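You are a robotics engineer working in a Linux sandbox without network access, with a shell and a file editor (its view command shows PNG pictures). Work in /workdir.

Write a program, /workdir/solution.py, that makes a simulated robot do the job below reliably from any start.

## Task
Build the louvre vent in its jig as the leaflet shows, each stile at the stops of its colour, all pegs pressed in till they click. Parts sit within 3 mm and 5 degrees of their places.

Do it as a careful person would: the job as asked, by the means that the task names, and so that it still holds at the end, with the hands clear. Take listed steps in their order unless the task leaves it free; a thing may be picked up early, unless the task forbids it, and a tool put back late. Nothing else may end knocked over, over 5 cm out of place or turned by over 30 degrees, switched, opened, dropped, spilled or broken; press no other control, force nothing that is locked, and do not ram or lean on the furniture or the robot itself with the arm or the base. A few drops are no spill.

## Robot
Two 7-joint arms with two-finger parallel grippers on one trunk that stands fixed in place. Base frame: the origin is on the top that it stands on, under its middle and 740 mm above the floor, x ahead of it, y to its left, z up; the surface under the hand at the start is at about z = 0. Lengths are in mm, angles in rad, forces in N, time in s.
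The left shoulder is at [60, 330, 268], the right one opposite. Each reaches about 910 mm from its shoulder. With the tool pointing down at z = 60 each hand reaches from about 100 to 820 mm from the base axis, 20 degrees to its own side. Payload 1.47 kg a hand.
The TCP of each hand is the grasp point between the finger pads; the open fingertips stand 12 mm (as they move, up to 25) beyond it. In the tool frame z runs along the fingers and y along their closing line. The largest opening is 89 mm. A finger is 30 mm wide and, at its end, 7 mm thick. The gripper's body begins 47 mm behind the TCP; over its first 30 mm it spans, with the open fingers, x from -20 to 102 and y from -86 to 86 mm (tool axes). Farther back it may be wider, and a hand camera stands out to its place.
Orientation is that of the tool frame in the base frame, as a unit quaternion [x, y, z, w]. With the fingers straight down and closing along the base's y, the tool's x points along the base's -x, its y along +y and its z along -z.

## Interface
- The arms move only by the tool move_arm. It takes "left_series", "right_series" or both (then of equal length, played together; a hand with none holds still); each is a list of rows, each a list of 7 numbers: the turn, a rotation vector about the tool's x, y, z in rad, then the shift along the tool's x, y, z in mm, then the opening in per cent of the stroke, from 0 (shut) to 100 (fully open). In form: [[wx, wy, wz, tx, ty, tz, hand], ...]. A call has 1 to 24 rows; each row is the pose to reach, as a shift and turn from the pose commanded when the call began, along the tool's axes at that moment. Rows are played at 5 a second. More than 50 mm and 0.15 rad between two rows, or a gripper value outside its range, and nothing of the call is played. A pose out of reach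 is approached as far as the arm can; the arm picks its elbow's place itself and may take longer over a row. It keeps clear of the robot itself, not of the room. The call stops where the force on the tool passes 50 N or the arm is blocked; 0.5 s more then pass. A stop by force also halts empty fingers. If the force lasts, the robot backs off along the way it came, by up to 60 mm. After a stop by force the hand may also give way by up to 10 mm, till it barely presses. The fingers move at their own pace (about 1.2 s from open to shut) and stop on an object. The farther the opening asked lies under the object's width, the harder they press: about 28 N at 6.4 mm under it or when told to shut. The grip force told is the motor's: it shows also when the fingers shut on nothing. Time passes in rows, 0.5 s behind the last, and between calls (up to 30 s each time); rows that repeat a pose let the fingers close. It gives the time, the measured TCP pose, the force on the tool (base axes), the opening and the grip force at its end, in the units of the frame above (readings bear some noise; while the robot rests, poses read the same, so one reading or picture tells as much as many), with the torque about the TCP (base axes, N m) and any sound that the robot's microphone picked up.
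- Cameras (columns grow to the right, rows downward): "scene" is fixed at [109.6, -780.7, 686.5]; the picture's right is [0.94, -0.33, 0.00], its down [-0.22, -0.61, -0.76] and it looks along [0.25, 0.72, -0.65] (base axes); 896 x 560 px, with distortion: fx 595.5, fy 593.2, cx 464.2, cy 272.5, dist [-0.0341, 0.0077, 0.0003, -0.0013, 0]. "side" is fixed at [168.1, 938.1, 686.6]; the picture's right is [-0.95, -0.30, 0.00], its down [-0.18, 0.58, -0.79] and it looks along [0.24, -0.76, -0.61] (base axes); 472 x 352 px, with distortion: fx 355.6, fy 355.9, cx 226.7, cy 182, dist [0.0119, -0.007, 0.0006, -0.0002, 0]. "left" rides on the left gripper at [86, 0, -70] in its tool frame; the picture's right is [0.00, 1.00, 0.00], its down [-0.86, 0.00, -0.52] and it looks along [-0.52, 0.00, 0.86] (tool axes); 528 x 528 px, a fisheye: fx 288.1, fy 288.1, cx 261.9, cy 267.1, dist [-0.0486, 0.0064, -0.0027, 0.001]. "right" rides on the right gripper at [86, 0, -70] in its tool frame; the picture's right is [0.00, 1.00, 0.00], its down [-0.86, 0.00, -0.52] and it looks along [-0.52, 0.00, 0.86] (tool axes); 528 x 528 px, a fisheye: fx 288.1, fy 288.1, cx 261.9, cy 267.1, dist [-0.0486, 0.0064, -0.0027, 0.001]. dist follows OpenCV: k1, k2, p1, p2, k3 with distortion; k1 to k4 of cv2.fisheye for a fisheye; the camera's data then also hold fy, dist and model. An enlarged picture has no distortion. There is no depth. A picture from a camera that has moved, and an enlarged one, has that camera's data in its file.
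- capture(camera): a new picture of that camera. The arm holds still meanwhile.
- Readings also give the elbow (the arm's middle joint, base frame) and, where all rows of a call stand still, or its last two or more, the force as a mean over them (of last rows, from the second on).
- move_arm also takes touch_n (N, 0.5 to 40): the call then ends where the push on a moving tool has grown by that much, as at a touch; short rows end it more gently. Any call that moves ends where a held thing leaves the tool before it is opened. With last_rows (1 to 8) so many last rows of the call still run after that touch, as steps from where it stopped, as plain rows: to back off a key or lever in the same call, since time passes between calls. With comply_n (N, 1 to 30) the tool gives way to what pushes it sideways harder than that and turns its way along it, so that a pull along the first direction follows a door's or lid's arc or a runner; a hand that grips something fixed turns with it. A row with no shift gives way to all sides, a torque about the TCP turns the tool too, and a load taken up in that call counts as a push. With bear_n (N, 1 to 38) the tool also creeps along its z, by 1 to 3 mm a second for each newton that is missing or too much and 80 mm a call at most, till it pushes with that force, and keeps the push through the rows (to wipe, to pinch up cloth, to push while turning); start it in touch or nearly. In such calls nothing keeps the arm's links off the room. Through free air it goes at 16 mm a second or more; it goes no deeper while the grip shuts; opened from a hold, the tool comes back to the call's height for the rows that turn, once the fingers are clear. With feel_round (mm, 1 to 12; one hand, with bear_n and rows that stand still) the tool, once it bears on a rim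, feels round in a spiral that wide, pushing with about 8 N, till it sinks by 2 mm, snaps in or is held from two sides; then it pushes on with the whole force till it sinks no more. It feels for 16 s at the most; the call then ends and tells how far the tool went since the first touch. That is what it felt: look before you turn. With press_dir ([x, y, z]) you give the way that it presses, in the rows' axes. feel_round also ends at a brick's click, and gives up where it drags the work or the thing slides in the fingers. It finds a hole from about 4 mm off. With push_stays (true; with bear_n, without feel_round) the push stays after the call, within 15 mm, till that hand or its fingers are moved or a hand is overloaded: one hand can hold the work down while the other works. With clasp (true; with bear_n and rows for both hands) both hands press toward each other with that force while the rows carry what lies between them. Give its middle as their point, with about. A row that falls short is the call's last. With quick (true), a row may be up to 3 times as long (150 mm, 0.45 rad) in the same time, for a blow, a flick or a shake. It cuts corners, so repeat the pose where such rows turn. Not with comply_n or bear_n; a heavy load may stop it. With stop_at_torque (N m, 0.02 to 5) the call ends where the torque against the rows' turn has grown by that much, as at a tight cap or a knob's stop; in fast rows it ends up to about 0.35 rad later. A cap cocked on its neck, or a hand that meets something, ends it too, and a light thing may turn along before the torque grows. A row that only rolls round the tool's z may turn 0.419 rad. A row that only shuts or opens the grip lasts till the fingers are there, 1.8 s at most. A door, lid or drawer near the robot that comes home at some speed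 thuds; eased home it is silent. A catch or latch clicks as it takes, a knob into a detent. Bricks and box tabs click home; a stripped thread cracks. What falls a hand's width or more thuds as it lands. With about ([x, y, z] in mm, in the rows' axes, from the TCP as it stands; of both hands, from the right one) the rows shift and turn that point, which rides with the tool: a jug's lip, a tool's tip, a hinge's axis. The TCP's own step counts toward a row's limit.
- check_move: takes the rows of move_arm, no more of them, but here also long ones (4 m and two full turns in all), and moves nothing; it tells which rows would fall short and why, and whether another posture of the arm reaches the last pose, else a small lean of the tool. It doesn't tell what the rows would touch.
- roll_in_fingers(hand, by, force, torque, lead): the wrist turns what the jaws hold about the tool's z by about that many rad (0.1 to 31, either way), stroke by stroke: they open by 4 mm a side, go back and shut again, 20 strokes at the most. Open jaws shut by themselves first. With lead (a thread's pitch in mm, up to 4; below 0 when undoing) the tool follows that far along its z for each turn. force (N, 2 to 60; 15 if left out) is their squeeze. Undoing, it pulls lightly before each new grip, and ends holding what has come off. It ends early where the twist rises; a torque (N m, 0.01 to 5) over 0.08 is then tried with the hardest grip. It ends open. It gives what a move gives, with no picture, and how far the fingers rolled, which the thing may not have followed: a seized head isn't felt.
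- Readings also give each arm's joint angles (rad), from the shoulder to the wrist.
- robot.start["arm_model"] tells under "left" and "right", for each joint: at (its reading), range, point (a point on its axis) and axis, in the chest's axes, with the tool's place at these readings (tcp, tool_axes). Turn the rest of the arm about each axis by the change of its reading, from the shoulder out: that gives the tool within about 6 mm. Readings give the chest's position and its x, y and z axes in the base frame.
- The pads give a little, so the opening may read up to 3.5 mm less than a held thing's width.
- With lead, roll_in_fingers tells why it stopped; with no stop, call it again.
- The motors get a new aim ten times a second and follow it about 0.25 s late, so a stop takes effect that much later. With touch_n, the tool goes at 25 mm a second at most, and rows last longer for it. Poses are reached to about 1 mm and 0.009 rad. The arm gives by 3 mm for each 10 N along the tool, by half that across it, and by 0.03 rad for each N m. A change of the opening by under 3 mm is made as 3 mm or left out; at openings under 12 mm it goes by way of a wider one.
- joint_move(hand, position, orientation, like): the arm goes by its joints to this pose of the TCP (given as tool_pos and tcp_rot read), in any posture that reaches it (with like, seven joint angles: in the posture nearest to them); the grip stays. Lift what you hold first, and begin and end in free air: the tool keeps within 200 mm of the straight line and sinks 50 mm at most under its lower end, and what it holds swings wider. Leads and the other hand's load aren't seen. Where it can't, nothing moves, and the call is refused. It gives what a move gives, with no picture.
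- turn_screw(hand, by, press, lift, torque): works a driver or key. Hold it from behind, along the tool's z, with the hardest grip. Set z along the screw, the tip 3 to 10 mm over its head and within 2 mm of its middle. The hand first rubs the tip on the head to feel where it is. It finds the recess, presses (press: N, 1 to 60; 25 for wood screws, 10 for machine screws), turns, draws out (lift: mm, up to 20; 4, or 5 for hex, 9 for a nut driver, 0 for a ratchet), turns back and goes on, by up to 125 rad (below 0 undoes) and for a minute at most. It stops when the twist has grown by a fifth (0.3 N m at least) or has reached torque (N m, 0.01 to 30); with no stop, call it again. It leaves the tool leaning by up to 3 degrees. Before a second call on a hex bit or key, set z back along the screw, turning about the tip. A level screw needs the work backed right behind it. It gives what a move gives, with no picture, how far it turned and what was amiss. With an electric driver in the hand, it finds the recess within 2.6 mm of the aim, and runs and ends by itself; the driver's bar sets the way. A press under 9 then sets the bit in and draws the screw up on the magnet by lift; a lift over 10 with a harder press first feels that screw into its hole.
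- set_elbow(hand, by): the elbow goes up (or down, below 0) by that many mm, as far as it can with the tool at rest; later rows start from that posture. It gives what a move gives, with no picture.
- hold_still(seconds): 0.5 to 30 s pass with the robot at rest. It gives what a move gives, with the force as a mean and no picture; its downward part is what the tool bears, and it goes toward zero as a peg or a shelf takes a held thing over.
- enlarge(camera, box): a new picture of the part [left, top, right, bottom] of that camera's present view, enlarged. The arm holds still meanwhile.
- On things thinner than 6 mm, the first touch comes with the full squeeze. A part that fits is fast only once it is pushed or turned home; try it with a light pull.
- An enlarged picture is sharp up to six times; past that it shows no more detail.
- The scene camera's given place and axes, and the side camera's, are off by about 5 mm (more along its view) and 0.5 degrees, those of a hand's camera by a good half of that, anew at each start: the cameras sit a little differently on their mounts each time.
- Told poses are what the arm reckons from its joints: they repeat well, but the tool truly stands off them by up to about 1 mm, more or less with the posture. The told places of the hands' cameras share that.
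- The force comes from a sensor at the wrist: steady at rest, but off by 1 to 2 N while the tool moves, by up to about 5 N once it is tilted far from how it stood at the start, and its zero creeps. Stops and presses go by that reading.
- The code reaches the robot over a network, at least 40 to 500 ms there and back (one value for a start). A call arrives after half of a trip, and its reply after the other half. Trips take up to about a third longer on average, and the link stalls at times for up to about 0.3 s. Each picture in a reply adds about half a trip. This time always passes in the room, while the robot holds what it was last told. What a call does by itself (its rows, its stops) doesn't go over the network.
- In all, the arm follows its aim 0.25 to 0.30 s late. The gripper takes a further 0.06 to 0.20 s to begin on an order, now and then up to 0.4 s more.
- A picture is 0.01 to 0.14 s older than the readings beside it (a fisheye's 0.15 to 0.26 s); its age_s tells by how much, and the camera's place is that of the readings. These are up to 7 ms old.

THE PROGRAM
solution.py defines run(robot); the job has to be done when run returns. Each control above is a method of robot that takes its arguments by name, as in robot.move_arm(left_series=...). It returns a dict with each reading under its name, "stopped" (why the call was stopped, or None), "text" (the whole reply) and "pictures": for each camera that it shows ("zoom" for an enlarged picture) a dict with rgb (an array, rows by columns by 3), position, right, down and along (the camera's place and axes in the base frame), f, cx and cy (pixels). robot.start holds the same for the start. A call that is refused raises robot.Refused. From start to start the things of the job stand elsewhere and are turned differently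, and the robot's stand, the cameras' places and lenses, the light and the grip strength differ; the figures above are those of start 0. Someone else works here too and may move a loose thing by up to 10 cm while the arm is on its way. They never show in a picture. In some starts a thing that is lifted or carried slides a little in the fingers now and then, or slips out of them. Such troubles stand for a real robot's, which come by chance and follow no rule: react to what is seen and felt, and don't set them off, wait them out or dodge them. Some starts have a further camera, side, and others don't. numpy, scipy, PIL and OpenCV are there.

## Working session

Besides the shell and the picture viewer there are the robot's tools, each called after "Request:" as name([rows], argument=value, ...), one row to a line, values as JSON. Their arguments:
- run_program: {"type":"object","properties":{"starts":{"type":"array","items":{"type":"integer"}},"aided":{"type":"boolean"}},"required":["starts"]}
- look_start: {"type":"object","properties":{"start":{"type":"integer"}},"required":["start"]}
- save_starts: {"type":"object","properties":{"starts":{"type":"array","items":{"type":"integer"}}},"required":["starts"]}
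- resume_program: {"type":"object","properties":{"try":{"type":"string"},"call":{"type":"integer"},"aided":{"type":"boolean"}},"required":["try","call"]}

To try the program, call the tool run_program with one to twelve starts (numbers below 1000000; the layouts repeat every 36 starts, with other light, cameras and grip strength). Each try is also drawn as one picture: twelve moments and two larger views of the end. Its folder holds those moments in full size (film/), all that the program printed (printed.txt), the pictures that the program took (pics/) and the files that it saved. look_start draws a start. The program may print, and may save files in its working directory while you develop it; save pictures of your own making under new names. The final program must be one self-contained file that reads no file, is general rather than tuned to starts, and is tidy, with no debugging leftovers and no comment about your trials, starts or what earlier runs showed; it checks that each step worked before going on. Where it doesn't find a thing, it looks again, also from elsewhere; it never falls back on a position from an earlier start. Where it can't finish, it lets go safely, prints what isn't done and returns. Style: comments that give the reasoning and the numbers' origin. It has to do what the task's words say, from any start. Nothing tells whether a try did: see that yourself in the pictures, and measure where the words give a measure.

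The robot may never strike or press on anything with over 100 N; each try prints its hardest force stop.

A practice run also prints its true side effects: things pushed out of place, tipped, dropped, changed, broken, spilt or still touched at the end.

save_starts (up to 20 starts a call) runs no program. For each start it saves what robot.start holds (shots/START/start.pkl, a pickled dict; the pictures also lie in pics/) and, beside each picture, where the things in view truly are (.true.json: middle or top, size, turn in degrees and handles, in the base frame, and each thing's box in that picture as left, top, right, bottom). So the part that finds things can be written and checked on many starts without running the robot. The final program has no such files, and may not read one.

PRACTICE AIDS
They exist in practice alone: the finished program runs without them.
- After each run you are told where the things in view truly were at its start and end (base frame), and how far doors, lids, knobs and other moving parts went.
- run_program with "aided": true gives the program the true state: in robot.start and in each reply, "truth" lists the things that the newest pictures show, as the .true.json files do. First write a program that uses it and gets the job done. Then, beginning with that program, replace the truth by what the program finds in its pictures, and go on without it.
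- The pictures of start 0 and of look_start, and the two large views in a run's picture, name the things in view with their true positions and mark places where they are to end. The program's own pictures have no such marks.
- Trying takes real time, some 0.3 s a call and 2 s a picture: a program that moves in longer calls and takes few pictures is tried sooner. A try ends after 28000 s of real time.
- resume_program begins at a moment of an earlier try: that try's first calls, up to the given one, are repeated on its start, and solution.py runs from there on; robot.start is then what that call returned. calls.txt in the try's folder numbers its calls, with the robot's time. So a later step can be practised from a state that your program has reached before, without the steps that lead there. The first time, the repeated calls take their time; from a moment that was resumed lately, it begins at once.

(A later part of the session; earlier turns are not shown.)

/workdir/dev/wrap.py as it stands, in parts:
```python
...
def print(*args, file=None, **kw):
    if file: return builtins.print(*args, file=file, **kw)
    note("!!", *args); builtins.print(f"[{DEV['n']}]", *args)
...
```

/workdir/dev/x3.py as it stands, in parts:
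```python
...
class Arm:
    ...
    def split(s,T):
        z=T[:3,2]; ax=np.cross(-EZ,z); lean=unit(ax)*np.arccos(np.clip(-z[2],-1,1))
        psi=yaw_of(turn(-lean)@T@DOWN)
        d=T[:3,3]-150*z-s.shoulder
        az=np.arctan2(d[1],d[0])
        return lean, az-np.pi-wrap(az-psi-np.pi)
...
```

```bash
cd /workdir && ls runs/033_start37 | head -5; cat dev/wrap.py | head -120
```

```text
calls.txt
film
film.png
log.txt
lost05_139.pkl

# ======== development wrapper ========
import pickle, base64, time, traceback, zlib
np.set_printoptions(precision=2, suppress=True, linewidth=220)
DEV = dict(n=0, shown=0)
def fmt(a):
    if isinstance(a, (float, np.floating)): return f"{a:.2f}"
    if isinstance(a, np.ndarray) and a.shape == (6,): return f"<{np.degrees(a[:3]).round(1)} {a[3:].round(1)}>"
    return str(a).replace("\n", " / ")
NOTES = open("notes.txt", "w"); TRUTH = open("truth.txt", "w")
import builtins
def note(*args): builtins.print(f"[{DEV['n']}]", *map(fmt, args), file=NOTES, flush=True)
def print(*args, file=None, **kw):
    if file: return builtins.print(*args, file=file, **kw)
    note("!!", *args); builtins.print(f"[{DEV['n']}]", *args)
def show(view, things, tag):
    s = 2 if view.rgb.shape[0] < 600 else 1
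    im = cv2.resize(view.rgb.astype(np.uint8), None, fx=s, fy=s, interpolation=cv2.INTER_CUBIC)
    for k, t in enumerate(things):
        _, px, *_ = drawn_edges(view, t.shape, t.place, things[0].solids(0.5) if k else ())
        for u in px: cv2.circle(im, tuple(np.round(((u + 0.5) * s - 0.5) * 16).astype(int)), 14, (0, 255, 0) if k == 0 else (0, 200, 255), -1, cv2.LINE_AA, 4)
    DEV['shown'] += 1
    if DEV.get('truth') and tag != 'found':
        o = DEV['job'].active.origin; m = apply(o, things[0].middle)
        c = [t for t in DEV['truth'] if things[0].shape.name.split()[-1] in t['name'] and 'centre' in t]
        if c:
            t = min(c, key=lambda t: np.linalg.norm(t['centre'] - m)); np.linalg.norm(t['centre'] - m) < 25 and note("      true-est", tag, ((t['centre'] - m) @ o[:3, :3]).round(1))
    cv2.imwrite(f"o{DEV['n']:04d}_{tag}{DEV['shown'] if tag == 'found' else ''}.jpg", im[..., ::-1])
class Logged:
    def __init__(self, robot):
        self.r, self.start, self.Refused = robot, robot.start, robot.Refused
        self.log = open("log.txt", "w")
    def __getattr__(self, name):
        def call(**kw):
            DEV['n'] += 1
            t = time.time()
            try: r = getattr(self.r, name)(**kw)
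            except self.Refused as e:
                print(DEV['n'], name, "REFUSED", e, file=self.log, flush=True); note("REFUSED", name, e); raise
            side = next((k[:-7] for k in kw if k.endswith("_series")), kw.get("hand"))
            out = [DEV['n'], name, side, {k: (len(v) if k.endswith("_series") else v) for k, v in kw.items()}, f"{time.time() - t:.1f}s"]
            if side and side + "_tool_pos" in r:
                out += [r['clock']] + [np.array(r[f"{side}_{k}"]) for k in ("tool_pos", "force", "finger_gap", "joint angles")] + [r['stopped']]
                extra = {k: v for k, v in r.items() if k not in self.start and k != 'truth' and 'joints allow' not in k}
                if extra: out.append(extra)
            elif name == "check_move": out.append(r['text'][:200])
            if r.get('truth'): DEV['truth'] = r['truth']; print(DEV['n'], [(t['name'], list(t['centre'])) for t in r['truth'] if 'centre' in t], file=TRUTH, flush=True)
            print(*out, file=self.log, flush=True)
            return r
        return call
SHAPES = {s.name: s for s in globals().copy().values() if isinstance(s, Shape)}
def dump(job, k):
    st = dict(k=k, n=DEV['n'], active=job.active and job.active.side, things=[(t.shape.name, {a: b for a, b in vars(t).items() if a not in ('shape', 'views')}) for t in job.things],
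              arms=[{a: b for a, b in vars(arm).items() if a not in ('robot', 'first_view', 'load')} for arm in job.both], back=job.back, working=[a.side for a in job.arms],
              first=[{a: b for a, b in job.both[0].robot.start['pictures'][s].items() if a != 'rgb'} for s in ('right', 'left')],
              start={a: b for a, b in job.both[0].robot.start.items() if a not in ('pictures', 'text', 'truth')})
    if job.lost: st['lost'] = [(t.shape.name, t.place, h) for t, h in job.lost]
    DEV['k'] = k
    pickle.dump(st, open(f"{'lost' if job.lost else 'state'}{k:02d}_{DEV['n']}.pkl", "wb"))
_fetch = Job.fetch
def fetch(self, shape, seat):
    if self.lost: dump(self, DEV['k'])
    return _fetch(self, shape, seat)
Job.fetch = fetch
_sweep = Arm.sweep
def sweep(self, *poses, opening=None):
    if self.load and DEV.get('drop') is not None:
        path = self.between([self.aimed, *poses], 40, 0.12); k = max(1, int(DEV.pop('drop') * (len(path) - 2)))
        if k > 8: _sweep(self, *path[:k - 8])
        part = path[max(0, k - 8):k + 2]; rows = self.rows(part)
        for row in rows[self.side + '_series'][-3:]: row[6] = (self.width + 12) / FULL_GAP * 100
        self.read(self.robot.move_arm(**rows)); self.aim, self.trust = self.told, 0
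        note("DROPPED", self.load.shape.name, to_six(self.tool @ inv(self.grip)))
        self.move(self.aimed, opening=0)
    return _sweep(self, *poses, opening=opening)
Arm.sweep = sweep
def run(robot):
    robot = Logged(robot); first = 0; real = robot.start
    if STATE:
        st = pickle.loads(zlib.decompress(base64.b64decode(STATE)))
        robot.start = dict(st['start'], text='', pictures={s: dict(p, rgb=np.zeros((528, 528, 3), np.uint8) + 60) for s, p in zip(('right', 'left'), st['first'])})
    job = DEV['job'] = Job(robot)
    if STATE:
        first, DEV['n'] = st['k'], st['n']
        job.back, job.arms = st['back'], [a for a in job.both if a.side in st['working']]
        for arm, d in zip(job.both, st['arms']):
            vars(arm).update(d)
            if arm.side == st['active']: job.active = arm
        for name, d in st['things']:
            t = Thing(SHAPES[name], None); vars(t).update(d); job.things.append(t)
        if 'lost' in st:
            job.lost = [(Thing(SHAPES[name], place), hints) for name, place, hints in st['lost']]
            for arm in job.both:
                arm.read(real); arm.aim, arm.trust, arm.opening = arm.told, 0, arm.gap
    t0 = time.time()
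    try:
        for k, (name, step) in enumerate(job.steps()):
            if k < first or any(s in name for s in SKIP): continue
            dump(job, k)
            if k >= LAST: break
            note("=====", k, name, f"{time.time() - t0:.0f}s")
            rng = np.random.default_rng([k, SEED, int(abs(robot.start['left_tool_pos'][0]) * 10)])
            DEV['drop'] = rng.uniform(0.05, 0.95) if rng.random() < DROP and any(s in name for s in DROPS) else None
            (job.attempt(name, step) if hasattr(job, 'attempt') else step())
        else:
            dump(job, k + 1); note("===== ALL DONE")
    except Exception:
        print(traceback.format_exc()[-500:])
    if hasattr(job, 'finish') and LAST > 50: job.finish()
    print("end", k, name, f"{time.time() - t0:.0f}s", f"cpu {time.process_time():.0f}s")
```

```bash
cd /workdir && sed -n 300,569p src/f_bench.py
```

```text
        return True

    # ----- The loose parts

    def guesses_for(self, view, thing):
        """Poses near a resting thing's own to start fits from, since a fit may catch a wrong edge."""
        shape = thing.shape
        if not isinstance(shape, Peg):
            return [thing.place @ shift(x, y) for x, y in ((0, 0), (0, 3.5), (0, -3.5), (6, 0), (-6, 0), (0, 7), (0, -7))]
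        if thing.standing or thing.views:
            return [thing.place @ shift(x, y) for x, y in itertools.product((0, 2.5, -2.5), repeat=2)]
        # A lying peg rolls, and its shadow is as dark as itself: it is searched for anew.
        plan, middle = Plan(view, thing.middle, 1.1 * shape.length, thing.middle[2], 0.6), shift(z=shape.length / 2)
        finds = []
        for rest in RESTS[shape]:
            places = itertools.islice(plan.search(shape, rest.pose, 0.07), 4)
            finds += [place @ middle for place in places if apart(place @ middle, thing.place @ middle) < 15][:1]
        if shape is CORNER_PEG:     # its two ends look much alike
            finds += [place @ turn(EX, np.pi) for place in finds]
        return [place @ shift(y=aside) @ turn(EX, swing) @ inv(middle)
                for aside in (0, 1.3, -1.3, 2.6, -2.6) for swing in (0, 0.08, -0.08) for place in finds] or [thing.place]

    def measure(self, view, thing, reach, widely=False, but=None):
        """Fit a resting thing anew. Returns its pose and the share of its edges that were found."""
        spin = min(0.1, reach / thing.shape.radius)
        in_hole = isinstance(thing.shape, Peg) and thing.standing
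        tilt, rise = (0.1, 6) if thing.views else (0.05, 2) if in_hole else (0.01, 1)
        spread = in_axes_of(thing.place, (tilt, tilt, spin), (reach, reach, rise))
        if thing.shape is SLAT and thing.standing and not thing.views:
            spread[[0, 1, 5]] = 0.06, 0, 1.5        # its slot in the rack lets it lean, but holds it level
        guesses = self.guesses_for(view, thing) if widely else [thing.place]
        views = [view] + [other for other in thing.views if other is not view]
        return best_fit(views, thing.shape, guesses, spread, reach, self.solids(thing, but))

    def overlaps(self, shape, place, depth=1.5):
        """The things that this one would be sunk into, with its skin or with its very core."""
        skin, core = apply(place, shape.skin), np.array([middle[:3, 3] for middle, _ in shape.solids(place)])
        return [thing for thing in self.things if (thing.shape, shape) != (RACK, SLAT)
                and ((distances(skin, thing.solids()) < -depth).mean() > 0.03 or distances(core, thing.solids()).min() < -1)]

    def look_at(self, arm, thing):
        if isinstance(thing.shape, Peg):
            return arm.look(apply(thing.place, thing.shape.body(1e4) * 1.3))
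        return arm.look()

    def search(self, arm, view, shape, centre, radius):
        """Add to the known things what the view shows of this shape."""
        small = isinstance(shape, Peg)
        for rest in RESTS[shape]:
            plan, known = Plan(view, centre, radius, rest.top, 1.25 if small else 2.0), self.solids()
            guesses = (Thing(shape, guess) for guess in plan.search(shape, rest.pose, 0.13 if small else 0.04))
            guesses = (thing for thing in itertools.islice(guesses, 60)
                       if not hidden(np.array([[*thing.middle[:2], rest.top]]), view.eye, known)[0])
            finds = []
            for thing in itertools.islice(guesses, KIT[shape] + 4):
                thing.place, share = self.measure(view, thing, 2.0 if small else 5.0)
                looks = plan.looks_like(shape, thing.place)
                in_sight = view.sees(apply(thing.place, shape.skin)).mean()
                note("cand", shape.name, thing.middle, share, looks, in_sight) if share > 0.4 and looks > 0.1 else 0
                if share > (0.42 if small else rest.share) and looks > 0.25 and in_sight > 0.85 and thing.middle[0] < self.back:
                    finds.append((share + looks / 4, len(finds), thing))
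            for _, _, thing in sorted(finds, reverse=True):
                if len(self.all(shape)) == KIT[shape] or self.overlaps(shape, thing.place):
                    continue
                if small:
                    # A peg is only some 30 pixels long, and shadows pass for one. Enlarged, they don't.
                    close = self.look_at(arm, thing)
                    thing.place, share = self.measure(close, thing, 1.5, widely=True)
                    note("close", thing.middle, share)
                    show(close, [thing], "close")
                    if share < rest.share or self.overlaps(shape, thing.place):
                        continue
                self.things.append(thing)

    def fallen_guesses(self, view, shape, centre):
        """The likeliest poses for each way in which the shape can rest, at each level."""
        small, known = isinstance(shape, Peg), [(middle, half + 2) for middle, half in self.solids()]
        for rest, level in itertools.product(FALLEN[shape], LEVELS):
            plan = Plan(view, centre, 150 + shape.radius, level + rest.top, 1.25 if small else 2.0)
            places = itertools.islice(plan.search(shape, shift(z=level) @ rest.pose, 0.13 if small else 0.04), 30)
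            yield from itertools.islice((place for place in places if not hidden(
                np.array([[*apply(place, shape.middle)[:2], plan.z + 3]]), view.eye, known)[0]),
                1 + KIT[shape] - len(self.all(shape)))

    def settle(self, thing):
        """Fit a long thing to all its views: one view leaves open how high it lies and how it is
        tilted. So it is lifted and swung about its top, again and again while that helps."""
        share, others = 0.0, self.solids()
        rolls = (0.4, 0.8) if thing.shape is SLAT else (0.4,)
        for _ in range(4):
            ray, along = unit(thing.middle - thing.views[-1].eye), thing.place[:3, 0]
            top = pose((*thing.middle[:2], thing.top))
            swings = [0.15 * np.cross(EZ, along), *np.outer(rolls, along)]
            guesses = [pose(far * ray) @ top @ turn(swing) @ inv(top) @ thing.place
                       for swing in [0 * along, *swings, *np.negative(swings)] for far in (0, 9, -9)]
            spread = in_axes_of(thing.place, (0.2, 0.2, 0.06), (6, 6, 10))
            thing.place = best_fit(thing.views, thing.shape, guesses, spread, 6.0, others)[0]
            before, (thing.place, share) = share, fit(thing.views, thing.shape, thing.place, spread, 3.0, others)
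            if not max(before + 0.03, 0.3) < share < 0.75:
                break

    def known_edges(self, view):
        """The edges of all known things in a view: their points, pixels, tangents, and how well they show."""
        edges = [(np.zeros((0, 3)), np.zeros((0, 2)), np.zeros((0, 2)), np.zeros(0))]
        for thing in self.things:
            points, pixels, tangents, scale, _ = drawn_edges(view, thing.shape, thing.place, self.solids(thing))
            edges.append((apply(thing.place, points), pixels, tangents, edge_marks(view, pixels, tangents, scale)))
        return [np.concatenate(column) for column in zip(*edges)]

    def own_share(self, view, thing, known):
        """The share of a find's edges that show. Edges that belong to known things count for
        little. Those that show where it should hide them count against it, as do ends out of sight."""
        points, known_pixels, known_tangents, known_marks = known
        _, pixels, tangents, scale, lengthwise = drawn_edges(view, thing.shape, thing.place, self.solids(thing))
        marks = edge_marks(view, pixels, tangents, np.maximum(0.25 * scale, 1.0))
        ways = (known_pixels - pixels[:, None]) / scale[:, None, None]
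        along, across = (np.abs(np.einsum("ikc,ic->ik", ways, axis)) for axis in (tangents, tangents[:, ::-1] * (1, -1)))
        borrowed = ((across < 1.3) & (along < 2.5) & (np.abs(tangents @ known_tangents.T) > 0.97)).any(1)
        through = known_marks[hidden(points, view.eye, thing.solids(-1.5))]
        share = share_of(np.where(borrowed, np.minimum(marks, 0.35), marks), lengthwise)
        share *= 1 - 0.4 * overshoot(view, thing.shape, thing.place, self.solids(thing))
        unseen = 1 - view.sees(apply(thing.place, thing.shape.body(1e4))).mean()
        return share - 0.6 * np.maximum(through - 0.3, 0).sum() / (len(through) + 8) - 0.4 * unseen

    def search_fallen(self, arm, views, shape, centre, hints):
        """What may have come to rest anywhere near centre, on its side or on other things, each
        with a mark. hints are poses in a seat or a slot that it may have dropped into."""
        small, view, rough = isinstance(shape, Peg), views[-1], []
        known = [self.known_edges(one) for one in views]
        hints = [hint for hint in hints if view.sees(hint[None, :3, 3])[0]]
        for guess in hints + list(self.fallen_guesses(view, shape, centre)):
            thing = Thing(shape, guess)
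            thing.views = [view]
            thing.place, share = self.measure(view, thing, 2.0 if small else 6.0)
            if share > 0.25 and self.could_rest(thing, hints, 12):
                rough.append((self.own_share(view, thing, known[-1]) + self.colour_mark(view, thing) / 3, len(rough), thing))
        finds, tried = [], []
        for _, _, thing in sorted(rough, reverse=True):
            corners = apply(thing.place, shape.body(1e4))
            if len(tried) == 8 or any(np.linalg.norm(corners[:, None] - other, axis=2).min(1).max() < 5 for other in tried):
                continue
            tried.append(corners)
            if small:
                thing.views = [self.look_at(arm, thing)]
                thing.place, _ = self.measure(thing.views[0], thing, 1.5, widely=True)
                share = self.own_share(thing.views[0], thing, self.known_edges(thing.views[0]))
            else:
                thing.views = list(views)
                self.settle(thing)
                share = np.mean([self.own_share(one, thing, edges) for one, edges in zip(views, known)])
            looks = self.colour_mark(view, thing)
            note("fallen", shape.name, to_six(thing.place), share, looks, self.could_rest(thing, hints, 3.5), self.would_topple(thing))
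            if share > 0.35 and looks > 0.2 and self.could_rest(thing, hints, 3.5):
                finds.append((share + looks / 5 - 0.15 * self.would_topple(thing), thing))
        return finds

    def colour_mark(self, view, thing):
        if isinstance(thing.shape, Peg) and thing.standing:
            return 0.5      # its colours do not show from above
        plan = Plan(view, thing.middle, thing.shape.radius + 40, thing.top, 1.25 if isinstance(thing.shape, Peg) else 2.0)
        # Only its tag tells one stile from the other, so none of its colours may be amiss.
        return plan.looks_like(thing.shape, thing.place, min if thing.standing and not thing.shape.symmetric else np.mean)

    def could_rest(self, thing, hints, slack):
        """Whether the thing is borne by something and sunk into nothing, within slack mm."""
        points, sunk = apply(thing.place, thing.shape.skin), self.overlaps(thing.shape, thing.place, slack)
        if any(apart(thing.place, hint) < 8 and abs(thing.place[:3, 2] @ hint[:3, 2]) > 0.97 for hint in hints):
            # Holes and grooves are not left out of the boxes, so a part in its seat overlaps them.
            return not any(other.shape is thing.shape for other in sunk)
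        lowest = points[:, 2].min()
        return not sunk and lowest > -slack and min(lowest, distances(points, self.solids()).min()) < slack

    def would_topple(self, thing):
        """Whether the thing's middle lies clearly outside the points that may bear it."""
        points = apply(thing.place, thing.shape.skin)
        heights = np.minimum(points[:, 2], distances(points, self.solids(thing)))
        feet = points[heights < max(heights.min(), 0) + 3.5, :2].astype(np.float32)
        return cv2.pointPolygonTest(cv2.convexHull(feet), thing.middle[:2].tolist(), True) < -4

    def search_block(self):
        """Which pegs stand in the block's holes."""
        for block in self.all(BLOCK):
            arm = self.look_over(block.middle, 210)
            view = arm.look(np.vstack([apply(shift(z=z) @ block.place, BLOCK.body(1e4)) for z in (0, 38)]))
            block.place = max((self.measure(view, Thing(BLOCK, block.place @ spin), 4.0, but=block) for spin in (np.eye(4), HALF_TURN)),
                              key=lambda result: result[1])[0]
            top = np.median(view.brightness(apply(block.place, [(x, 0, BLOCK_TOP) for x in BLOCK_HOLES])))
            for x, y in itertools.product(BLOCK_HOLES, (18, -18)):
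                foot = block.place @ shift(x, y, BLOCK_FLOOR)
                # A pale peg fills its hole with light; a black one shows by its outline.
                light = np.median(view.brightness(apply(foot, lattice(box(-2, 2, -2, 2, 12, 12), 2)))) / top
                share = fit([view], BUTTON_PEG, foot, [0.03, 0.03, 0, 0.7, 0.7, 0.7], 1.5, block.solids(-0.25))[1]
                shape = CORNER_PEG if y > 0 and light > 0.45 else BUTTON_PEG if share > 0.5 else None
                note("hole", x, y, light, share)
                if shape in self.missing(KIT) and self.overlaps(shape, foot) in ([], [block]):
                    self.things.append(Thing(shape, foot))

    def missing(self, shapes):
        return [shape for shape in shapes if len(self.all(shape)) < KIT[shape]]

    def survey(self, shapes, near, height, looks):
        """Look over a point, then over the bench round it, until nothing of these shapes is missing."""
        grid = np.array(list(itertools.product((-120, 60, 240), (-440, -250, 0, 250, 440))), float)
        near = np.array(near[:2], float)
        spots = sorted((spot for spot in grid if np.linalg.norm(spot - near) > 60),
                       key=lambda spot: np.linalg.norm(spot - near))
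        for spot in [near, *spots][:looks]:
            if not self.missing(shapes):
                break
            arm = self.look_over(spot, height)
            view = arm and arm.look()
            for shape in self.missing(shapes) if arm else ():
                self.search(arm, view, shape, spot, 1.1 * height)

    def find_again(self, lost, hints):
        """Look for a thing that was moved or fell: from above its last place, then from round about."""
        shape, count, small = lost.shape, len(self.all(lost.shape)), isinstance(lost.shape, Peg)
        if small and lost.standing and distances(lost.place[None, :3, 3], [
                one for block in self.all(BLOCK) for one in block.solids()])[0] < 0:
            # It stood in the block, which may have been moved with all that stands in it.
            self.things = [thing for thing in self.things if thing.shape is not BLOCK
                           and (thing.fixed or not isinstance(thing.shape, Peg) or not thing.standing)]
            self.survey([BLOCK], lost.middle, 300, 5)
            self.search_block()
        views, finds = [], []
        for aside in ((-60, 50), (20, -30), (-70, -110), (70, 110), (-130, 60), (90, -120)):
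            if len(self.all(shape)) > count or any(mark > SURE for mark, _ in finds):
                break
            centre = max([(0.6, lost), *finds], key=lambda find: find[0])[1].middle
            arm = self.look_over(centre[:2] + aside, 270)
            if not arm:
                continue
            view = arm.look()
            views = [*views[-1:], view]
            # Whatever moved this thing may have moved its neighbours.
            for thing in [thing for thing in self.things if not thing.fixed and apart(thing.place, lost.place) < 160]:
                if (not (isinstance(thing.shape, Peg) and thing.standing) and thing.shape is not BLOCK
                        and view.sees(apply(thing.place, thing.shape.skin)).all()
                        and not self.confirm(arm, thing, 3.0, widely=not isinstance(thing.shape, Peg), view=view)):
                    self.things.remove(thing)
                    count -= thing.shape is shape
            for other in self.missing(KIT):
                if other is not shape or small:
                    self.search(arm, view, other, lost.middle, 300)
            # A long part's height takes two views to tell; a peg's shows by its size when enlarged.
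            if len(self.all(shape)) <= count and (len(views) > 1 or small):
                finds += self.search_fallen(arm, views, shape, centre, hints)
        if small and len(self.all(shape)) <= count and not any(mark > SURE for mark, _ in finds):
            self.survey([shape], lost.middle, 300, 16)      # it may have rolled a long way
        for mark, thing in sorted(finds, key=lambda find: -find[0]):
            # More than one is missing where the rack was moved; then all of them show equally well.
            if (shape in self.missing(KIT) and (mark > SURE or len(self.all(shape)) <= count)
                    and not any(other.shape is shape for other in self.overlaps(shape, thing.place))):
                self.things.append(thing)
                show(thing.views[-1], [thing], "fallen")

    def confirm(self, arm, thing, reach, widely=False, view=None, least=0.5):
        """Measure a resting thing from where the hand is. False if it is not there any more."""
        if view is None or isinstance(thing.shape, Peg):
            view = self.look_at(arm, thing)
        place, share = self.measure(view, thing, reach, widely)
        if thing.views:     # they help to place it, but only the new view tells that it is still there
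            share = fit([view], thing.shape, place, np.zeros(6), reach, self.solids(thing))[1]
        note("confirm", thing.shape.name, arm.side, share, to_six(inv(thing.place) @ place))
        show(view, [Thing(thing.shape, place)], "take")
        # A pale peg hardly stands out from its block, nor a fallen part from the vent.
        if share > min(least, 0.3 if thing.shape is CORNER_PEG and thing.standing else 0.4 if thing.views else 1):
            thing.place = place
            return True
        return False
```

```bash
cd /workdir/runs/033_start37 && awk -F'[][]' '$2>=850 && $2<=1000' notes.txt | cut -c1-170 | grep -v "cand\|fallen\|close" | head -50; grep -n "button" truth.txt | tail -1 | grep -o "('button peg'[^)]*)" | head
```

```text
[868] take <[-76.5  76.3 -64.2] [-28.4  -0.1  17. ]> (0, 0, 0, 0)
[872] confirm button peg left 0.70 <[-1.4  0.3 -0. ] [1.1 0.8 0.2]>
[872]       true-est take [ 0.4  0.3 -1. ]
[874] drag [17.97  1.03  0.  ] <[ 0.1 -0.4 -0.1] [18.1  1.6  2.5]> [-0.4 -3.3  4. ]
[875] !! button peg: the button peg had to be drawn into the open
[882] confirm button peg left 0.67 <[-0.  -0.3  0. ] [-0.1 -0.2 -1.1]>
[882]       true-est take [ 0.1  0.4 -2.2]
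[901] take <[137.8  -0.2 115.7] [-17.1   0.   34.4]> (np.float64(16.0), np.float64(26.0), 0.0, 2)
[905] confirm button peg left 0.70 <[ 0.1 -0.6 -0. ] [ 0.2 -0.4 -0.7]>
[905]       true-est take [-0.   0.6  0.8]
[907] confirm button peg left 0.63 <[-0.5 -0.6 -0. ] [-0.7 -0.2  0.9]>
[907]       true-est take [-0.1 -0.1 -0.3]
[948] take <[ -0.1 100.5   0.1] [-17.1  -0.   34.6]> (np.float64(16.0), np.float64(26.0), 0.0, 2)
[953] confirm button peg left 0.60 <[-0.  -0.8  0.2] [0.6 0.4 0.5]>
[953]       true-est take [ 0.8  0.4 -1.9]
[955] confirm button peg left 0.71 <[-0.2  0.2 -0. ] [ 1.  -0.2  0.4]>
[955]       true-est take [ 1.1  0.  -0.9]
[982] take <[-76.5  76.7 -64.4] [-28.4   0.1  17.1]> (0, 0, 0, 0)
[986] confirm button peg left 0.67 <[ 5.1  0.1 -1.4] [ 1.2 -1.7 -0.9]>
[986]       true-est take [ 0.8  0.4 -0.9]
[988] drag [17.99  0.48  0.  ] <[ 0.2 -0.1  0.1] [17.8 -0.8  2.1]> [-1.4 -3.3  4.6]
[989] !! button peg: the button peg had to be drawn into the open
[996] confirm button peg left 0.66 <[-0.1  0.2 -0. ] [-0.1  0.2 -1.3]>
[996]       true-est take [ 0.3  1.  -2.1]
('button peg', [244.0, 416.0, 6.0])
('button peg', [455.0, 390.0, 6.0])
```

View /workdir/runs/033_start37/film.png

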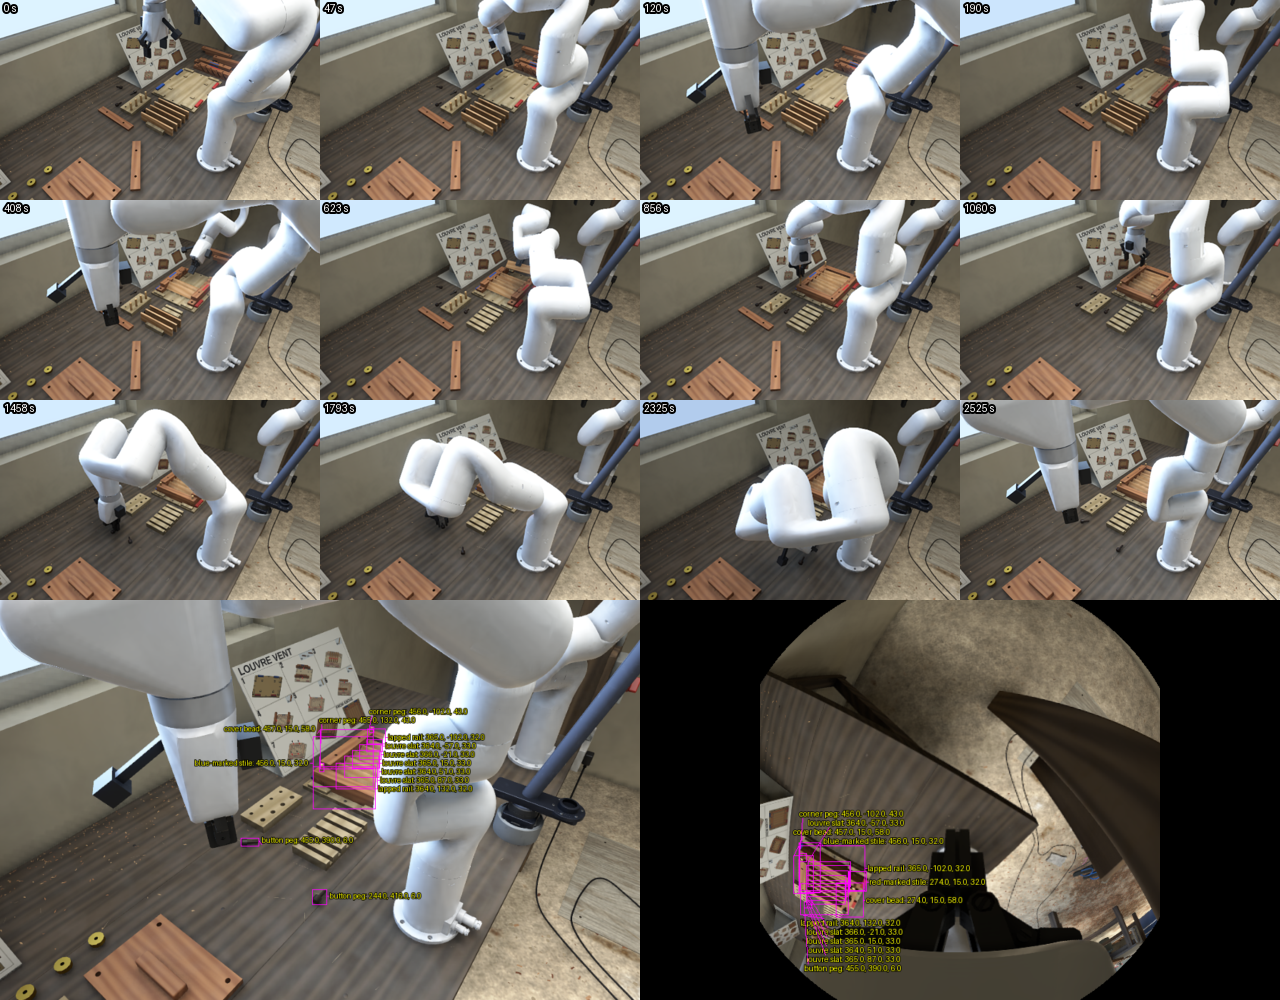

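```bash
cd /workdir/runs/033_start37 && ls *.pkl | tail -14 | tr '\n' ' '; grep "=====" notes.txt | tail -4; awk -F'[][]' '$2>=780 && $2<=868' notes.txt | cut -c1-170 | grep -v "cand\|fallen\|close" | head -40; awk '$1>=800 && $1<=870' log.txt | cut -c1-220 | head -40; cat /workdir/dev/fake.py /workdir/dev/t8.py | head -70
```

```text
state12_439.pkl state13_461.pkl state14_492.pkl state15_528.pkl state16_547.pkl state17_566.pkl state18_575.pkl state19_592.pkl state20_607.pkl state21_615.pkl state22_638.pkl state23_663.pkl state24_707.pkl state25_749.pkl [638] ===== 22 cover bead 1202s
[663] ===== 23 button peg 1251s
[707] ===== 24 button peg 1370s
[749] ===== 25 button peg 1475s
[832] take <[-35.1 101.4  -3.9] [-21.2  -6.2  38.3]> (np.float64(16.0), np.float64(27.0), 5.4, 2)
[837] confirm button peg left 0.63 <[ 0.7 -0.9  0. ] [-1.5 -0.   1.5]>
[837]       true-est take [ 0.5  0.1 -0.9]
[839] confirm button peg left 0.73 <[-0.3 -0.   0. ] [0.5 0.  0.3]>
[839]       true-est take [ 0.8  0.3 -0.5]
[868] take <[-76.5  76.3 -64.2] [-28.4  -0.1  17. ]> (0, 0, 0, 0)
800 check_move left {'left_series': 3} 2.1s every row is in reach
801 check_move left {'left_series': 4} 0.5s left hand would fall short: row 3, 4 (row 3: joint 6, 7 at its end (1 is at the shoulder); short by 16.0 mm and 0.349 rad; another posture of the arm reaches the last pose)
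802 check_move left {'left_series': 5} 0.5s left hand would fall short: row 4, 5 (row 4: joint 6, 7 at its end (1 is at the shoulder); short by 14.0 mm and 0.349 rad; another posture of the arm reaches the last pose)
803 check_move left {'left_series': 4} 0.5s left hand would fall short: row 3, 4 (row 3: joint 6, 7 at its end (1 is at the shoulder); short by 23.0 mm and 0.471 rad; another posture of the arm reaches the last pose)
804 check_move left {'left_series': 5} 0.4s left hand would fall short: row 4, 5 (row 4: joint 6, 7 at its end (1 is at the shoulder); short by 21.0 mm and 0.471 rad; another posture of the arm reaches the last pose)
805 check_move left {'left_series': 4} 0.5s left hand would fall short: row 3, 4 (row 3: joint 6, 7 at its end (1 is at the shoulder); short by 19.0 mm and 0.332 rad; another posture of the arm reaches the last pose)
806 check_move left {'left_series': 5} 0.4s left hand would fall short: row 4, 5 (row 4: joint 6, 7 at its end (1 is at the shoulder); short by 21.0 mm and 0.349 rad; another posture of the arm reaches the last pose)
807 check_move left {'left_series': 5} 1.3s left hand would fall short: row 3, 4, 5 (row 3: joint 6, 7 at its end (1 is at the shoulder); short by 68.0 mm and 1.134 rad; another posture of the arm reaches the last pose)
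808 check_move left {'left_series': 5} 0.5s left hand would fall short: row 3, 4, 5 (row 3: joint 6, 7 at its end (1 is at the shoulder); short by 83.0 mm and 0.768 rad; another posture of the arm reaches the last pose)
809 check_move left {'left_series': 2} 0.5s left hand would fall short: row 1, 2 (row 1: the arm is stretched; short by 48.0 mm and 0.017 rad; another posture of the arm reaches the last pose)
810 check_move left {'left_series': 3} 0.3s left hand would fall short: row 2, 3 (row 2: the arm is stretched; short by 38.0 mm and 0.0 rad; another posture of the arm reaches the last pose)
811 check_move left {'left_series': 5} 0.4s left hand would fall short: row 3, 4, 5 (row 3: joint 7 at its end (1 is at the shoulder); short by 43.0 mm and 0.75 rad; another posture of the arm reaches the last pose)
812 check_move left {'left_series': 5} 0.5s left hand would fall short: row 3, 4, 5 (row 3: joint 7 at its end (1 is at the shoulder); short by 51.0 mm and 0.506 rad; another posture of the arm reaches the last pose)
813 check_move left {'left_series': 5} 0.5s left hand would fall short: row 3, 4, 5 (row 3: joint 6, 7 at its end (1 is at the shoulder); short by 65.0 mm and 1.117 rad; another posture of the arm reaches the last pose)
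814 check_move left {'left_series': 5} 0.6s left hand would fall short: row 3, 4, 5 (row 3: joint 6, 7 at its end (1 is at the shoulder); short by 79.0 mm and 0.768 rad; another posture of the arm reaches the last pose)
815 check_move left {'left_series': 4} 0.6s left hand would fall short: row 3, 4 (row 3: joint 6, 7 at its end (1 is at the shoulder); short by 77.0 mm and 0.838 rad; another posture of the arm reaches the last pose)
816 check_move left {'left_series': 5} 0.4s left hand would fall short: row 4, 5 (row 4: joint 6, 7 at its end (1 is at the shoulder); short by 100.0 mm and 0.611 rad; another posture of the arm reaches the last pose)
817 check_move left {'left_series': 5} 0.6s left hand would fall short: row 3, 4, 5 (row 3: joint 6, 7 at its end (1 is at the shoulder); short by 68.0 mm and 1.134 rad; another posture of the arm reaches the last pose)
818 check_move left {'left_series': 5} 0.5s left hand would fall short: row 3, 4, 5 (row 3: joint 6, 7 at its end (1 is at the shoulder); short by 83.0 mm and 0.768 rad; another posture of the arm reaches the last pose)
819 check_move left {'left_series': 2} 0.6s left hand would fall short: row 1, 2 (row 1: the arm is stretched; short by 48.0 mm and 0.017 rad; another posture of the arm reaches the last pose)
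820 check_move left {'left_series': 3} 0.4s left hand would fall short: row 2, 3 (row 2: the arm is stretched; short by 38.0 mm and 0.0 rad; another posture of the arm reaches the last pose)
821 check_move left {'left_series': 5} 0.5s left hand would fall short: row 3, 4, 5 (row 3: joint 6, 7 at its end (1 is at the shoulder); short by 65.0 mm and 1.117 rad; another posture of the arm reaches the last pose)
822 check_move left {'left_series': 5} 0.6s left hand would fall short: row 3, 4, 5 (row 3: joint 6, 7 at its end (1 is at the shoulder); short by 79.0 mm and 0.768 rad; another posture of the arm reaches the last pose)
823 check_move left {'left_series': 4} 0.5s left hand would fall short: row 3, 4 (row 3: joint 6, 7 at its end (1 is at the shoulder); short by 77.0 mm and 0.838 rad; another posture of the arm reaches the last pose)
824 check_move left {'left_series': 5} 0.5s left hand would fall short: row 4, 5 (row 4: joint 6, 7 at its end (1 is at the shoulder); short by 100.0 mm and 0.611 rad; another posture of the arm reaches the last pose)
825 check_move left {'left_series': 4} 0.5s left hand would fall short: row 3, 4 (row 3: joint 6, 7 at its end (1 is at the shoulder); short by 75.0 mm and 0.838 rad; another posture of the arm reaches the last pose)
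826 check_move left {'left_series': 5} 0.4s left hand would fall short: row 4, 5 (row 4: joint 6, 7 at its end (1 is at the shoulder); short by 99.0 mm and 0.611 rad; another posture of the arm reaches the last pose)
827 check_move left {'left_series': 4} 0.5s left hand would fall short: row 3, 4 (row 3: joint 6, 7 at its end (1 is at the shoulder); short by 79.0 mm and 0.838 rad; another posture of the arm reaches the last pose)
828 check_move left {'left_series': 5} 0.4s left hand would fall short: row 4, 5 (row 4: joint 6, 7 at its end (1 is at the shoulder); short by 101.0 mm and 0.611 rad; another posture of the arm reaches the last pose)
829 check_move left {'left_series': 2} 0.4s left hand would fall short: row 1, 2 (row 1: the arm is stretched; short by 50.0 mm and 0.017 rad; another posture of the arm reaches the last pose)
830 check_move left {'left_series': 3} 0.4s left hand would fall short: row 2, 3 (row 2: the arm is stretched; short by 40.0 mm and 0.017 rad; another posture of the arm reaches the last pose)
831 check_move left {'left_series': 2} 0.3s every row is in reach
832 check_move left {'left_series': 3} 0.4s every row is in reach
833 check_move left {'left_series': 3} 0.3s every row is in reach
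834 move_arm left {'left_series': 14} 2.4s 1282.4 [633.5 246.2  95.8] [ 0.  -0.8  0.1] 27.2 [-0.33  1.03  0.84  1.1   2.58 -1.04 -2.15] None
835 set_elbow left {'hand': 'left', 'by': 250} 0.9s 1283.8 [633.8 246.1  96.1] [ 0.1 -1.2  0. ] 27.2 [-0.28  0.99  0.71  1.09  2.72 -1.02 -2.23] None {'left hand out of reach, approached as far as the arm can': 'row 1'}
836 set_elbow left {'hand': 'left', 'by': 250} 0.8s 1285.1 [633.9 246.3  96.2] [ 0.  -0.9  0. ] 27.2 [-0.2   0.95  0.53  1.07  2.9  -1.   -2.34] None {'left hand out of reach, approached as far as the arm can': 'row 1'}
837 enlarge None {'camera': 'left', 'box': [207, 186, 319, 299]} 0.7s
838 move_arm left {'left_series': 4, 'touch_n': 4} 3.4s 1290.9 [645.2 229.8  29.2] [-0.1 -1.   0.7] 27.2 [-0.2   1.16  0.67  0.96  2.7  -0.98 -2.25] None
839 enlarge None {'camera': 'left', 'box': [192, 241, 340, 389]} 0.7s
from off import *
def fakejob(run,k='*'):
    st=state(run,k)
    class R:
        start=dict(st['start'], text='', pictures={s: dict(p, rgb=np.zeros((528, 528, 3), np.uint8) + 60) for s, p in zip(('right', 'left'), st['first'])})
    job=Job(R())
    job.back=st.get('back',385); job.arms=[a for a in job.both if a.side in st.get('working',('left','right'))]
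    for arm,d in zip(job.both,st['arms']):
        vars(arm).update(d); arm.reaches=lambda poses:True
        if arm.side==st['active']: job.active=arm
    job.use=lambda arm:None
    for name,d in st['things']:
        t=Thing(SH[name],None); vars(t).update(d); job.things.append(t)
    return job
from fake import *
import glob
def lostjob(path):
    st=pickle.load(open(path,'rb'))
    import fake
    fake.state=lambda run,k: st
    job=fakejob(None)
    return job,st
if __name__=='__main__':
    job,st=lostjob(sys.argv[1])
    for t in job.things: print(t.shape.name, f6(t.place), t.fixed)
    for n,p,h in st['lost']: print('lost',n,f6(p))
```

```bash
cd /workdir && cat > dev/j1.py <<'E'
import sys,re,glob,numpy as np
for d in sys.argv[1:]:
    out=[];prev={}
    for l in open(d+'/log.txt'):
        m=re.match(r"(\d+) (\w+) (left|right) .*?s [\d.]+ \[(.*?)\] \[(.*?)\] ([\d.]+) \[(.*?)\]",l)
        if not m: continue
        j=np.array(m.group(7).split(),float); s=m.group(3)
        st=(j[5]<0.0, abs(j[4])>1.9, abs(j[2])>2)
        if st!=prev.get(s,(False,False,False)): out.append(f"{m.group(1)}{s[0]}:{''.join('65w'[i] for i in range(3) if st[i]) or 'ok'}")
        prev[s]=st
    print(d[-7:],' '.join(out)[:400])
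E
python3 dev/j1.py runs/033_start* runs/030_start*; awk '$1>=728 && $1<=752' runs/033_start37/log.txt | grep -v check_move | cut -c1-170
```

```text
start36 731l:w 742l:ok 743l:w 744l:ok 759l:w 774l:ok 787l:w 812l:ok
start37 727l:5 734l:65 1068l:6 1071l:65 1192l:6 1194l:65 1222l:65w 1246l:65 1252l:6 1255l:65 1413l:6 1416l:65 1444l:65w 1447l:65 1456l:65w 1486l:65 1573l:65w 1598l:65 1693l:65w 1718l:65 1805l:65w 1822l:65
start38 270l:6 275l:ok
start39 
start40 763l:5 766l:ok 768l:5 769l:65 770l:6 816l:65 817l:65w 822l:65
start41 
start42 703l:w 708l:ok 710l:w 716l:ok
start43 
start44 227l:6 234l:ok
start45 
start48 908l:5 915l:ok
start49 673l:w 686l:ok 687l:w 688l:ok 708l:w 738l:ok 792l:6 793l:ok
start36 
start37 
start38 247l:6 252l:ok 389l:6 397l:65 402l:65w 408l:65 509l:65w 513l:65 564l:5 571l:65 578l:65w 584l:65 902l:65w 904l:65 1163l:65w 1179l:65 1184l:65w 1413l:65 1649l:ok
start39 
start40 1506l:6 1507l:w 1509l:5w 1512l:w 1518l:ok 1524l:w
start41 827l:5 828l:ok 832l:5 835l:ok 837l:5 841l:ok
start42 803l:w 824l:ok 825l:w 826l:ok
start43 633r:w 636r:ok 673r:6w 674r:6 675r:ok 749l:6 751l:6w 756l:w 802l:ok
start44 
start45 524l:5 532l:ok
start46 713r:w 740r:ok
start47 220r:5 222r:ok 309r:5 311r:ok 774r:6 775r:ok 777r:5 780r:ok 783r:w 795r:ok 804r:5 811r:ok 829r:6 830r:6w 838r:65w 839r:65 890r:65w 895r:65 903r:65w 905r:65 914r:65w 924r:65
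728 enlarge None {'camera': 'left', 'box': [213, 204, 316, 307]} 0.7s
729 move_arm left {'left_series': 4, 'touch_n': 6} 4.1s 1180.3 [460.8 420.5  28.1] [-0.1 -1.1  0.4] 26.4 [-0.12  0.18 -0.24  2.67  2.31  0.66 -2.81] None
730 enlarge None {'camera': 'left', 'box': [193, 256, 331, 393]} 1.0s
731 move_arm left {'left_series': 1} 1.7s 1182.5 [460.7 420.6  28.1] [ 0.  -1.1  0.4] 16.0 [-0.12  0.18 -0.24  2.67  2.31  0.66 -2.81] None {'left_mean force': [-0.1, -1.
732 move_arm left {'left_series': 3} 1.8s 1184.0 [460.9 420.3  63.1] [-0.1 -0.7  0.3] 16.0 [-0.11  0.04 -0.24  2.69  2.22  0.56 -2.7 ] None
734 move_arm left {'left_series': 6} 2.2s 1187.4 [365.3 327.7  94.3] [ 0.6 -1.3  0.2] 16.0 [ 0.13 -0.32  0.13  2.84  2.43 -0.11 -2.64] None
735 move_arm left {'left_series': 4} 1.8s 1189.2 [289.3 252.7 101.2] [-0.1 -0.8 -0.1] 16.0 [ 0.48 -0.22  0.28  2.72  2.65 -0.54 -2.6 ] None
736 move_arm left {'left_series': 4} 2.8s 1191.7 [217.5 176.8  89.6] [-0.1 -0.9 -0.3] 16.0 [ 0.66  0.09  0.42  2.48  2.82 -0.8  -2.6 ] None
737 move_arm left {'left_series': 3} 2.6s 1194.0 [224.1  90.4 120. ] [-0.2 -1.   0.3] 16.0 [ 0.64  0.43  0.52  2.02  2.85 -1.15 -2.73] None
738 move_arm left {'left_series': 5} 2.1s 1195.9 [285.2  54.9 119.3] [ 0.1 -0.9  0.2] 16.0 [ 0.45  0.87  0.77  1.57  2.65 -1.51 -2.82] None
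739 set_elbow left {'hand': 'left', 'by': 250} 1.5s 1197.3 [285.1  54.8 119.7] [-0.1 -1.  -0.1] 16.0 [ 0.61  0.78  0.5   1.55  2.81 -1.45 -2.98] None {'left hand out of r
740 enlarge None {'camera': 'left', 'box': [185, 227, 341, 384]} 1.0s
741 move_arm left {'left_series': 1} 1.6s 1199.2 [284.9  53.7 114.5] [ 0.  -0.9  0.1] 16.0 [ 0.6   0.79  0.51  1.55  2.82 -1.45 -3.  ] None
742 move_arm left {'left_series': 7, 'touch_n': 6} 6.7s 1201.6 [284.9  54.3  99.3] [ 0.  -1.2  0.6] 16.0 [ 0.48  0.88  0.7   1.57  2.69 -1.45 -2.89] stopped in row 7 (lef
743 move_arm left {'left_series': 1} 5.7s 1202.8 [285.2  54.5 102.4] [ 0.1 -0.9  0.3] 16.0 [ 0.46  0.88  0.73  1.57  2.67 -1.47 -2.87] None
744 move_arm left {'left_series': 1} 5.6s 1203.8 [283.3  53.2 102.7] [ 0.4  0.2 -0.1] 16.0 [ 0.45  0.9   0.77  1.57  2.65 -1.47 -2.85] None
745 move_arm left {'left_series': 4, 'touch_n': 6} 9.2s 1205.6 [283.6  54.   94. ] [ 0.2 -0.3  5.2] 16.0 [ 0.45  0.91  0.76  1.57  2.64 -1.46 -2.85] None
746 move_arm left {'left_series': 1} 5.2s 1206.7 [283.6  54.   94. ] [ 0.1 -0.2  3.7] 16.0 [ 0.45  0.91  0.76  1.57  2.64 -1.46 -2.85] None
747 move_arm left {'left_series': 1} 4.3s 1208.0 [283.6  53.9  92.9] [-0.3 -1.1  0. ] 22.7 [ 0.45  0.91  0.76  1.57  2.64 -1.46 -2.85] None {'left_mean force': [-0.09, -0
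748 move_arm left {'left_series': 3} 1.1s 1209.5 [290.3  43.1 114.7] [-0.1 -0.9 -0.2] 22.7 [ 0.46  0.92  0.78  1.49  2.65 -1.53 -2.86] None
749 enlarge None {'camera': 'left', 'box': [196, 234, 322, 359]} 1.0s
```

```bash
cd /workdir && grep -h -B1 "joint_move" runs/033_start37/log.txt runs/030_start38/log.txt | grep -v check_move | sed 's/\(\.[0-9][0-9]\)[0-9]*/\1/g' | cut -c1-330 | head -24; python3 - <<'E'
import pickle,glob
st=pickle.load(open(glob.glob('/workdir/runs/033_start37/state25*')[0],'rb'))
m=st['start']['arm_model']['left']
for k,v in m.items(): print(k,v)
E
```

```text
1648 move_arm left {'left_series': 10} 1.8s 1998.1 [238.5 606.7 329.6] [-1.  -0.6  0. ] 55.9 [ 0.49  0.1  -1.59  1.75 -3.03 -1.4   3.03] None
1649 joint_move left {'hand': 'left', 'position': [238.5, 606.7, 329.6], 'like': [-0.99, 0, 0, 2.0, 0, 1.5, -0.00], 'orientation': [0.87, 0.48, 0.00, 0.0]} 3.5s 2003.5 [238.6 606.2 329.5] [-0.9 -0.6 -0.1] 55.9 [-0.97 -0.51 -0.02  2.23 -0.01  1.42  0.02] None
1650 joint_move right {'hand': 'right', 'position': [238.1, -608.1, 329.5], 'like': [-0.99, 0, 0, 2.0, 0, 1.5, -0.00], 'orientation': [0.87, -0.48, 0.0, -0.00]} 0.9s 2004.8 [ 238.3 -607.9  329.6] [ 0.8 -0.2  0.5] 88.8 [-0.98 -0.5  -0.02  2.22 -0.01  1.43  0.01] None
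at [0.62849, -0.46897, -0.29636, 2.2513, -0.13456, 1.34565, -2.74628]
range [[-3.05433, 3.05433], [-2.02458, 2.05949], [-3.05433, 3.05433], [-0.05236, 3.15905], [-3.05433, 3.05433], [-1.65806, 3.10669], [-3.05433, 3.05433]]
point [[60.0, 330.0, 0.0], [60.0, 330.0, 0.0], [-47.1, 407.9, 261.4], [-1.9, 393.9, 284.1], [326.3, 269.1, 281.7], [326.3, 269.1, 281.7], [396.3, 239.9, 184.5]]
axis [[0.0, 0.0, -1.0], [0.588, 0.8089, 0.0], [0.3655, -0.2657, -0.8921], [0.3516, 0.9268, -0.132], [-0.8998, 0.3735, 0.2254], [0.3831, 0.9237, -0.0012], [0.0025, 0.0003, 1.0]]
slides [False, False, False, False, False, False, False]
tcp [395.9, 239.9, 34.7]
tool_axes [[-1.0, -0.0022, 0.0025], [-0.0022, 1.0, -0.0003], [-0.0025, -0.0003, -1.0]]
```

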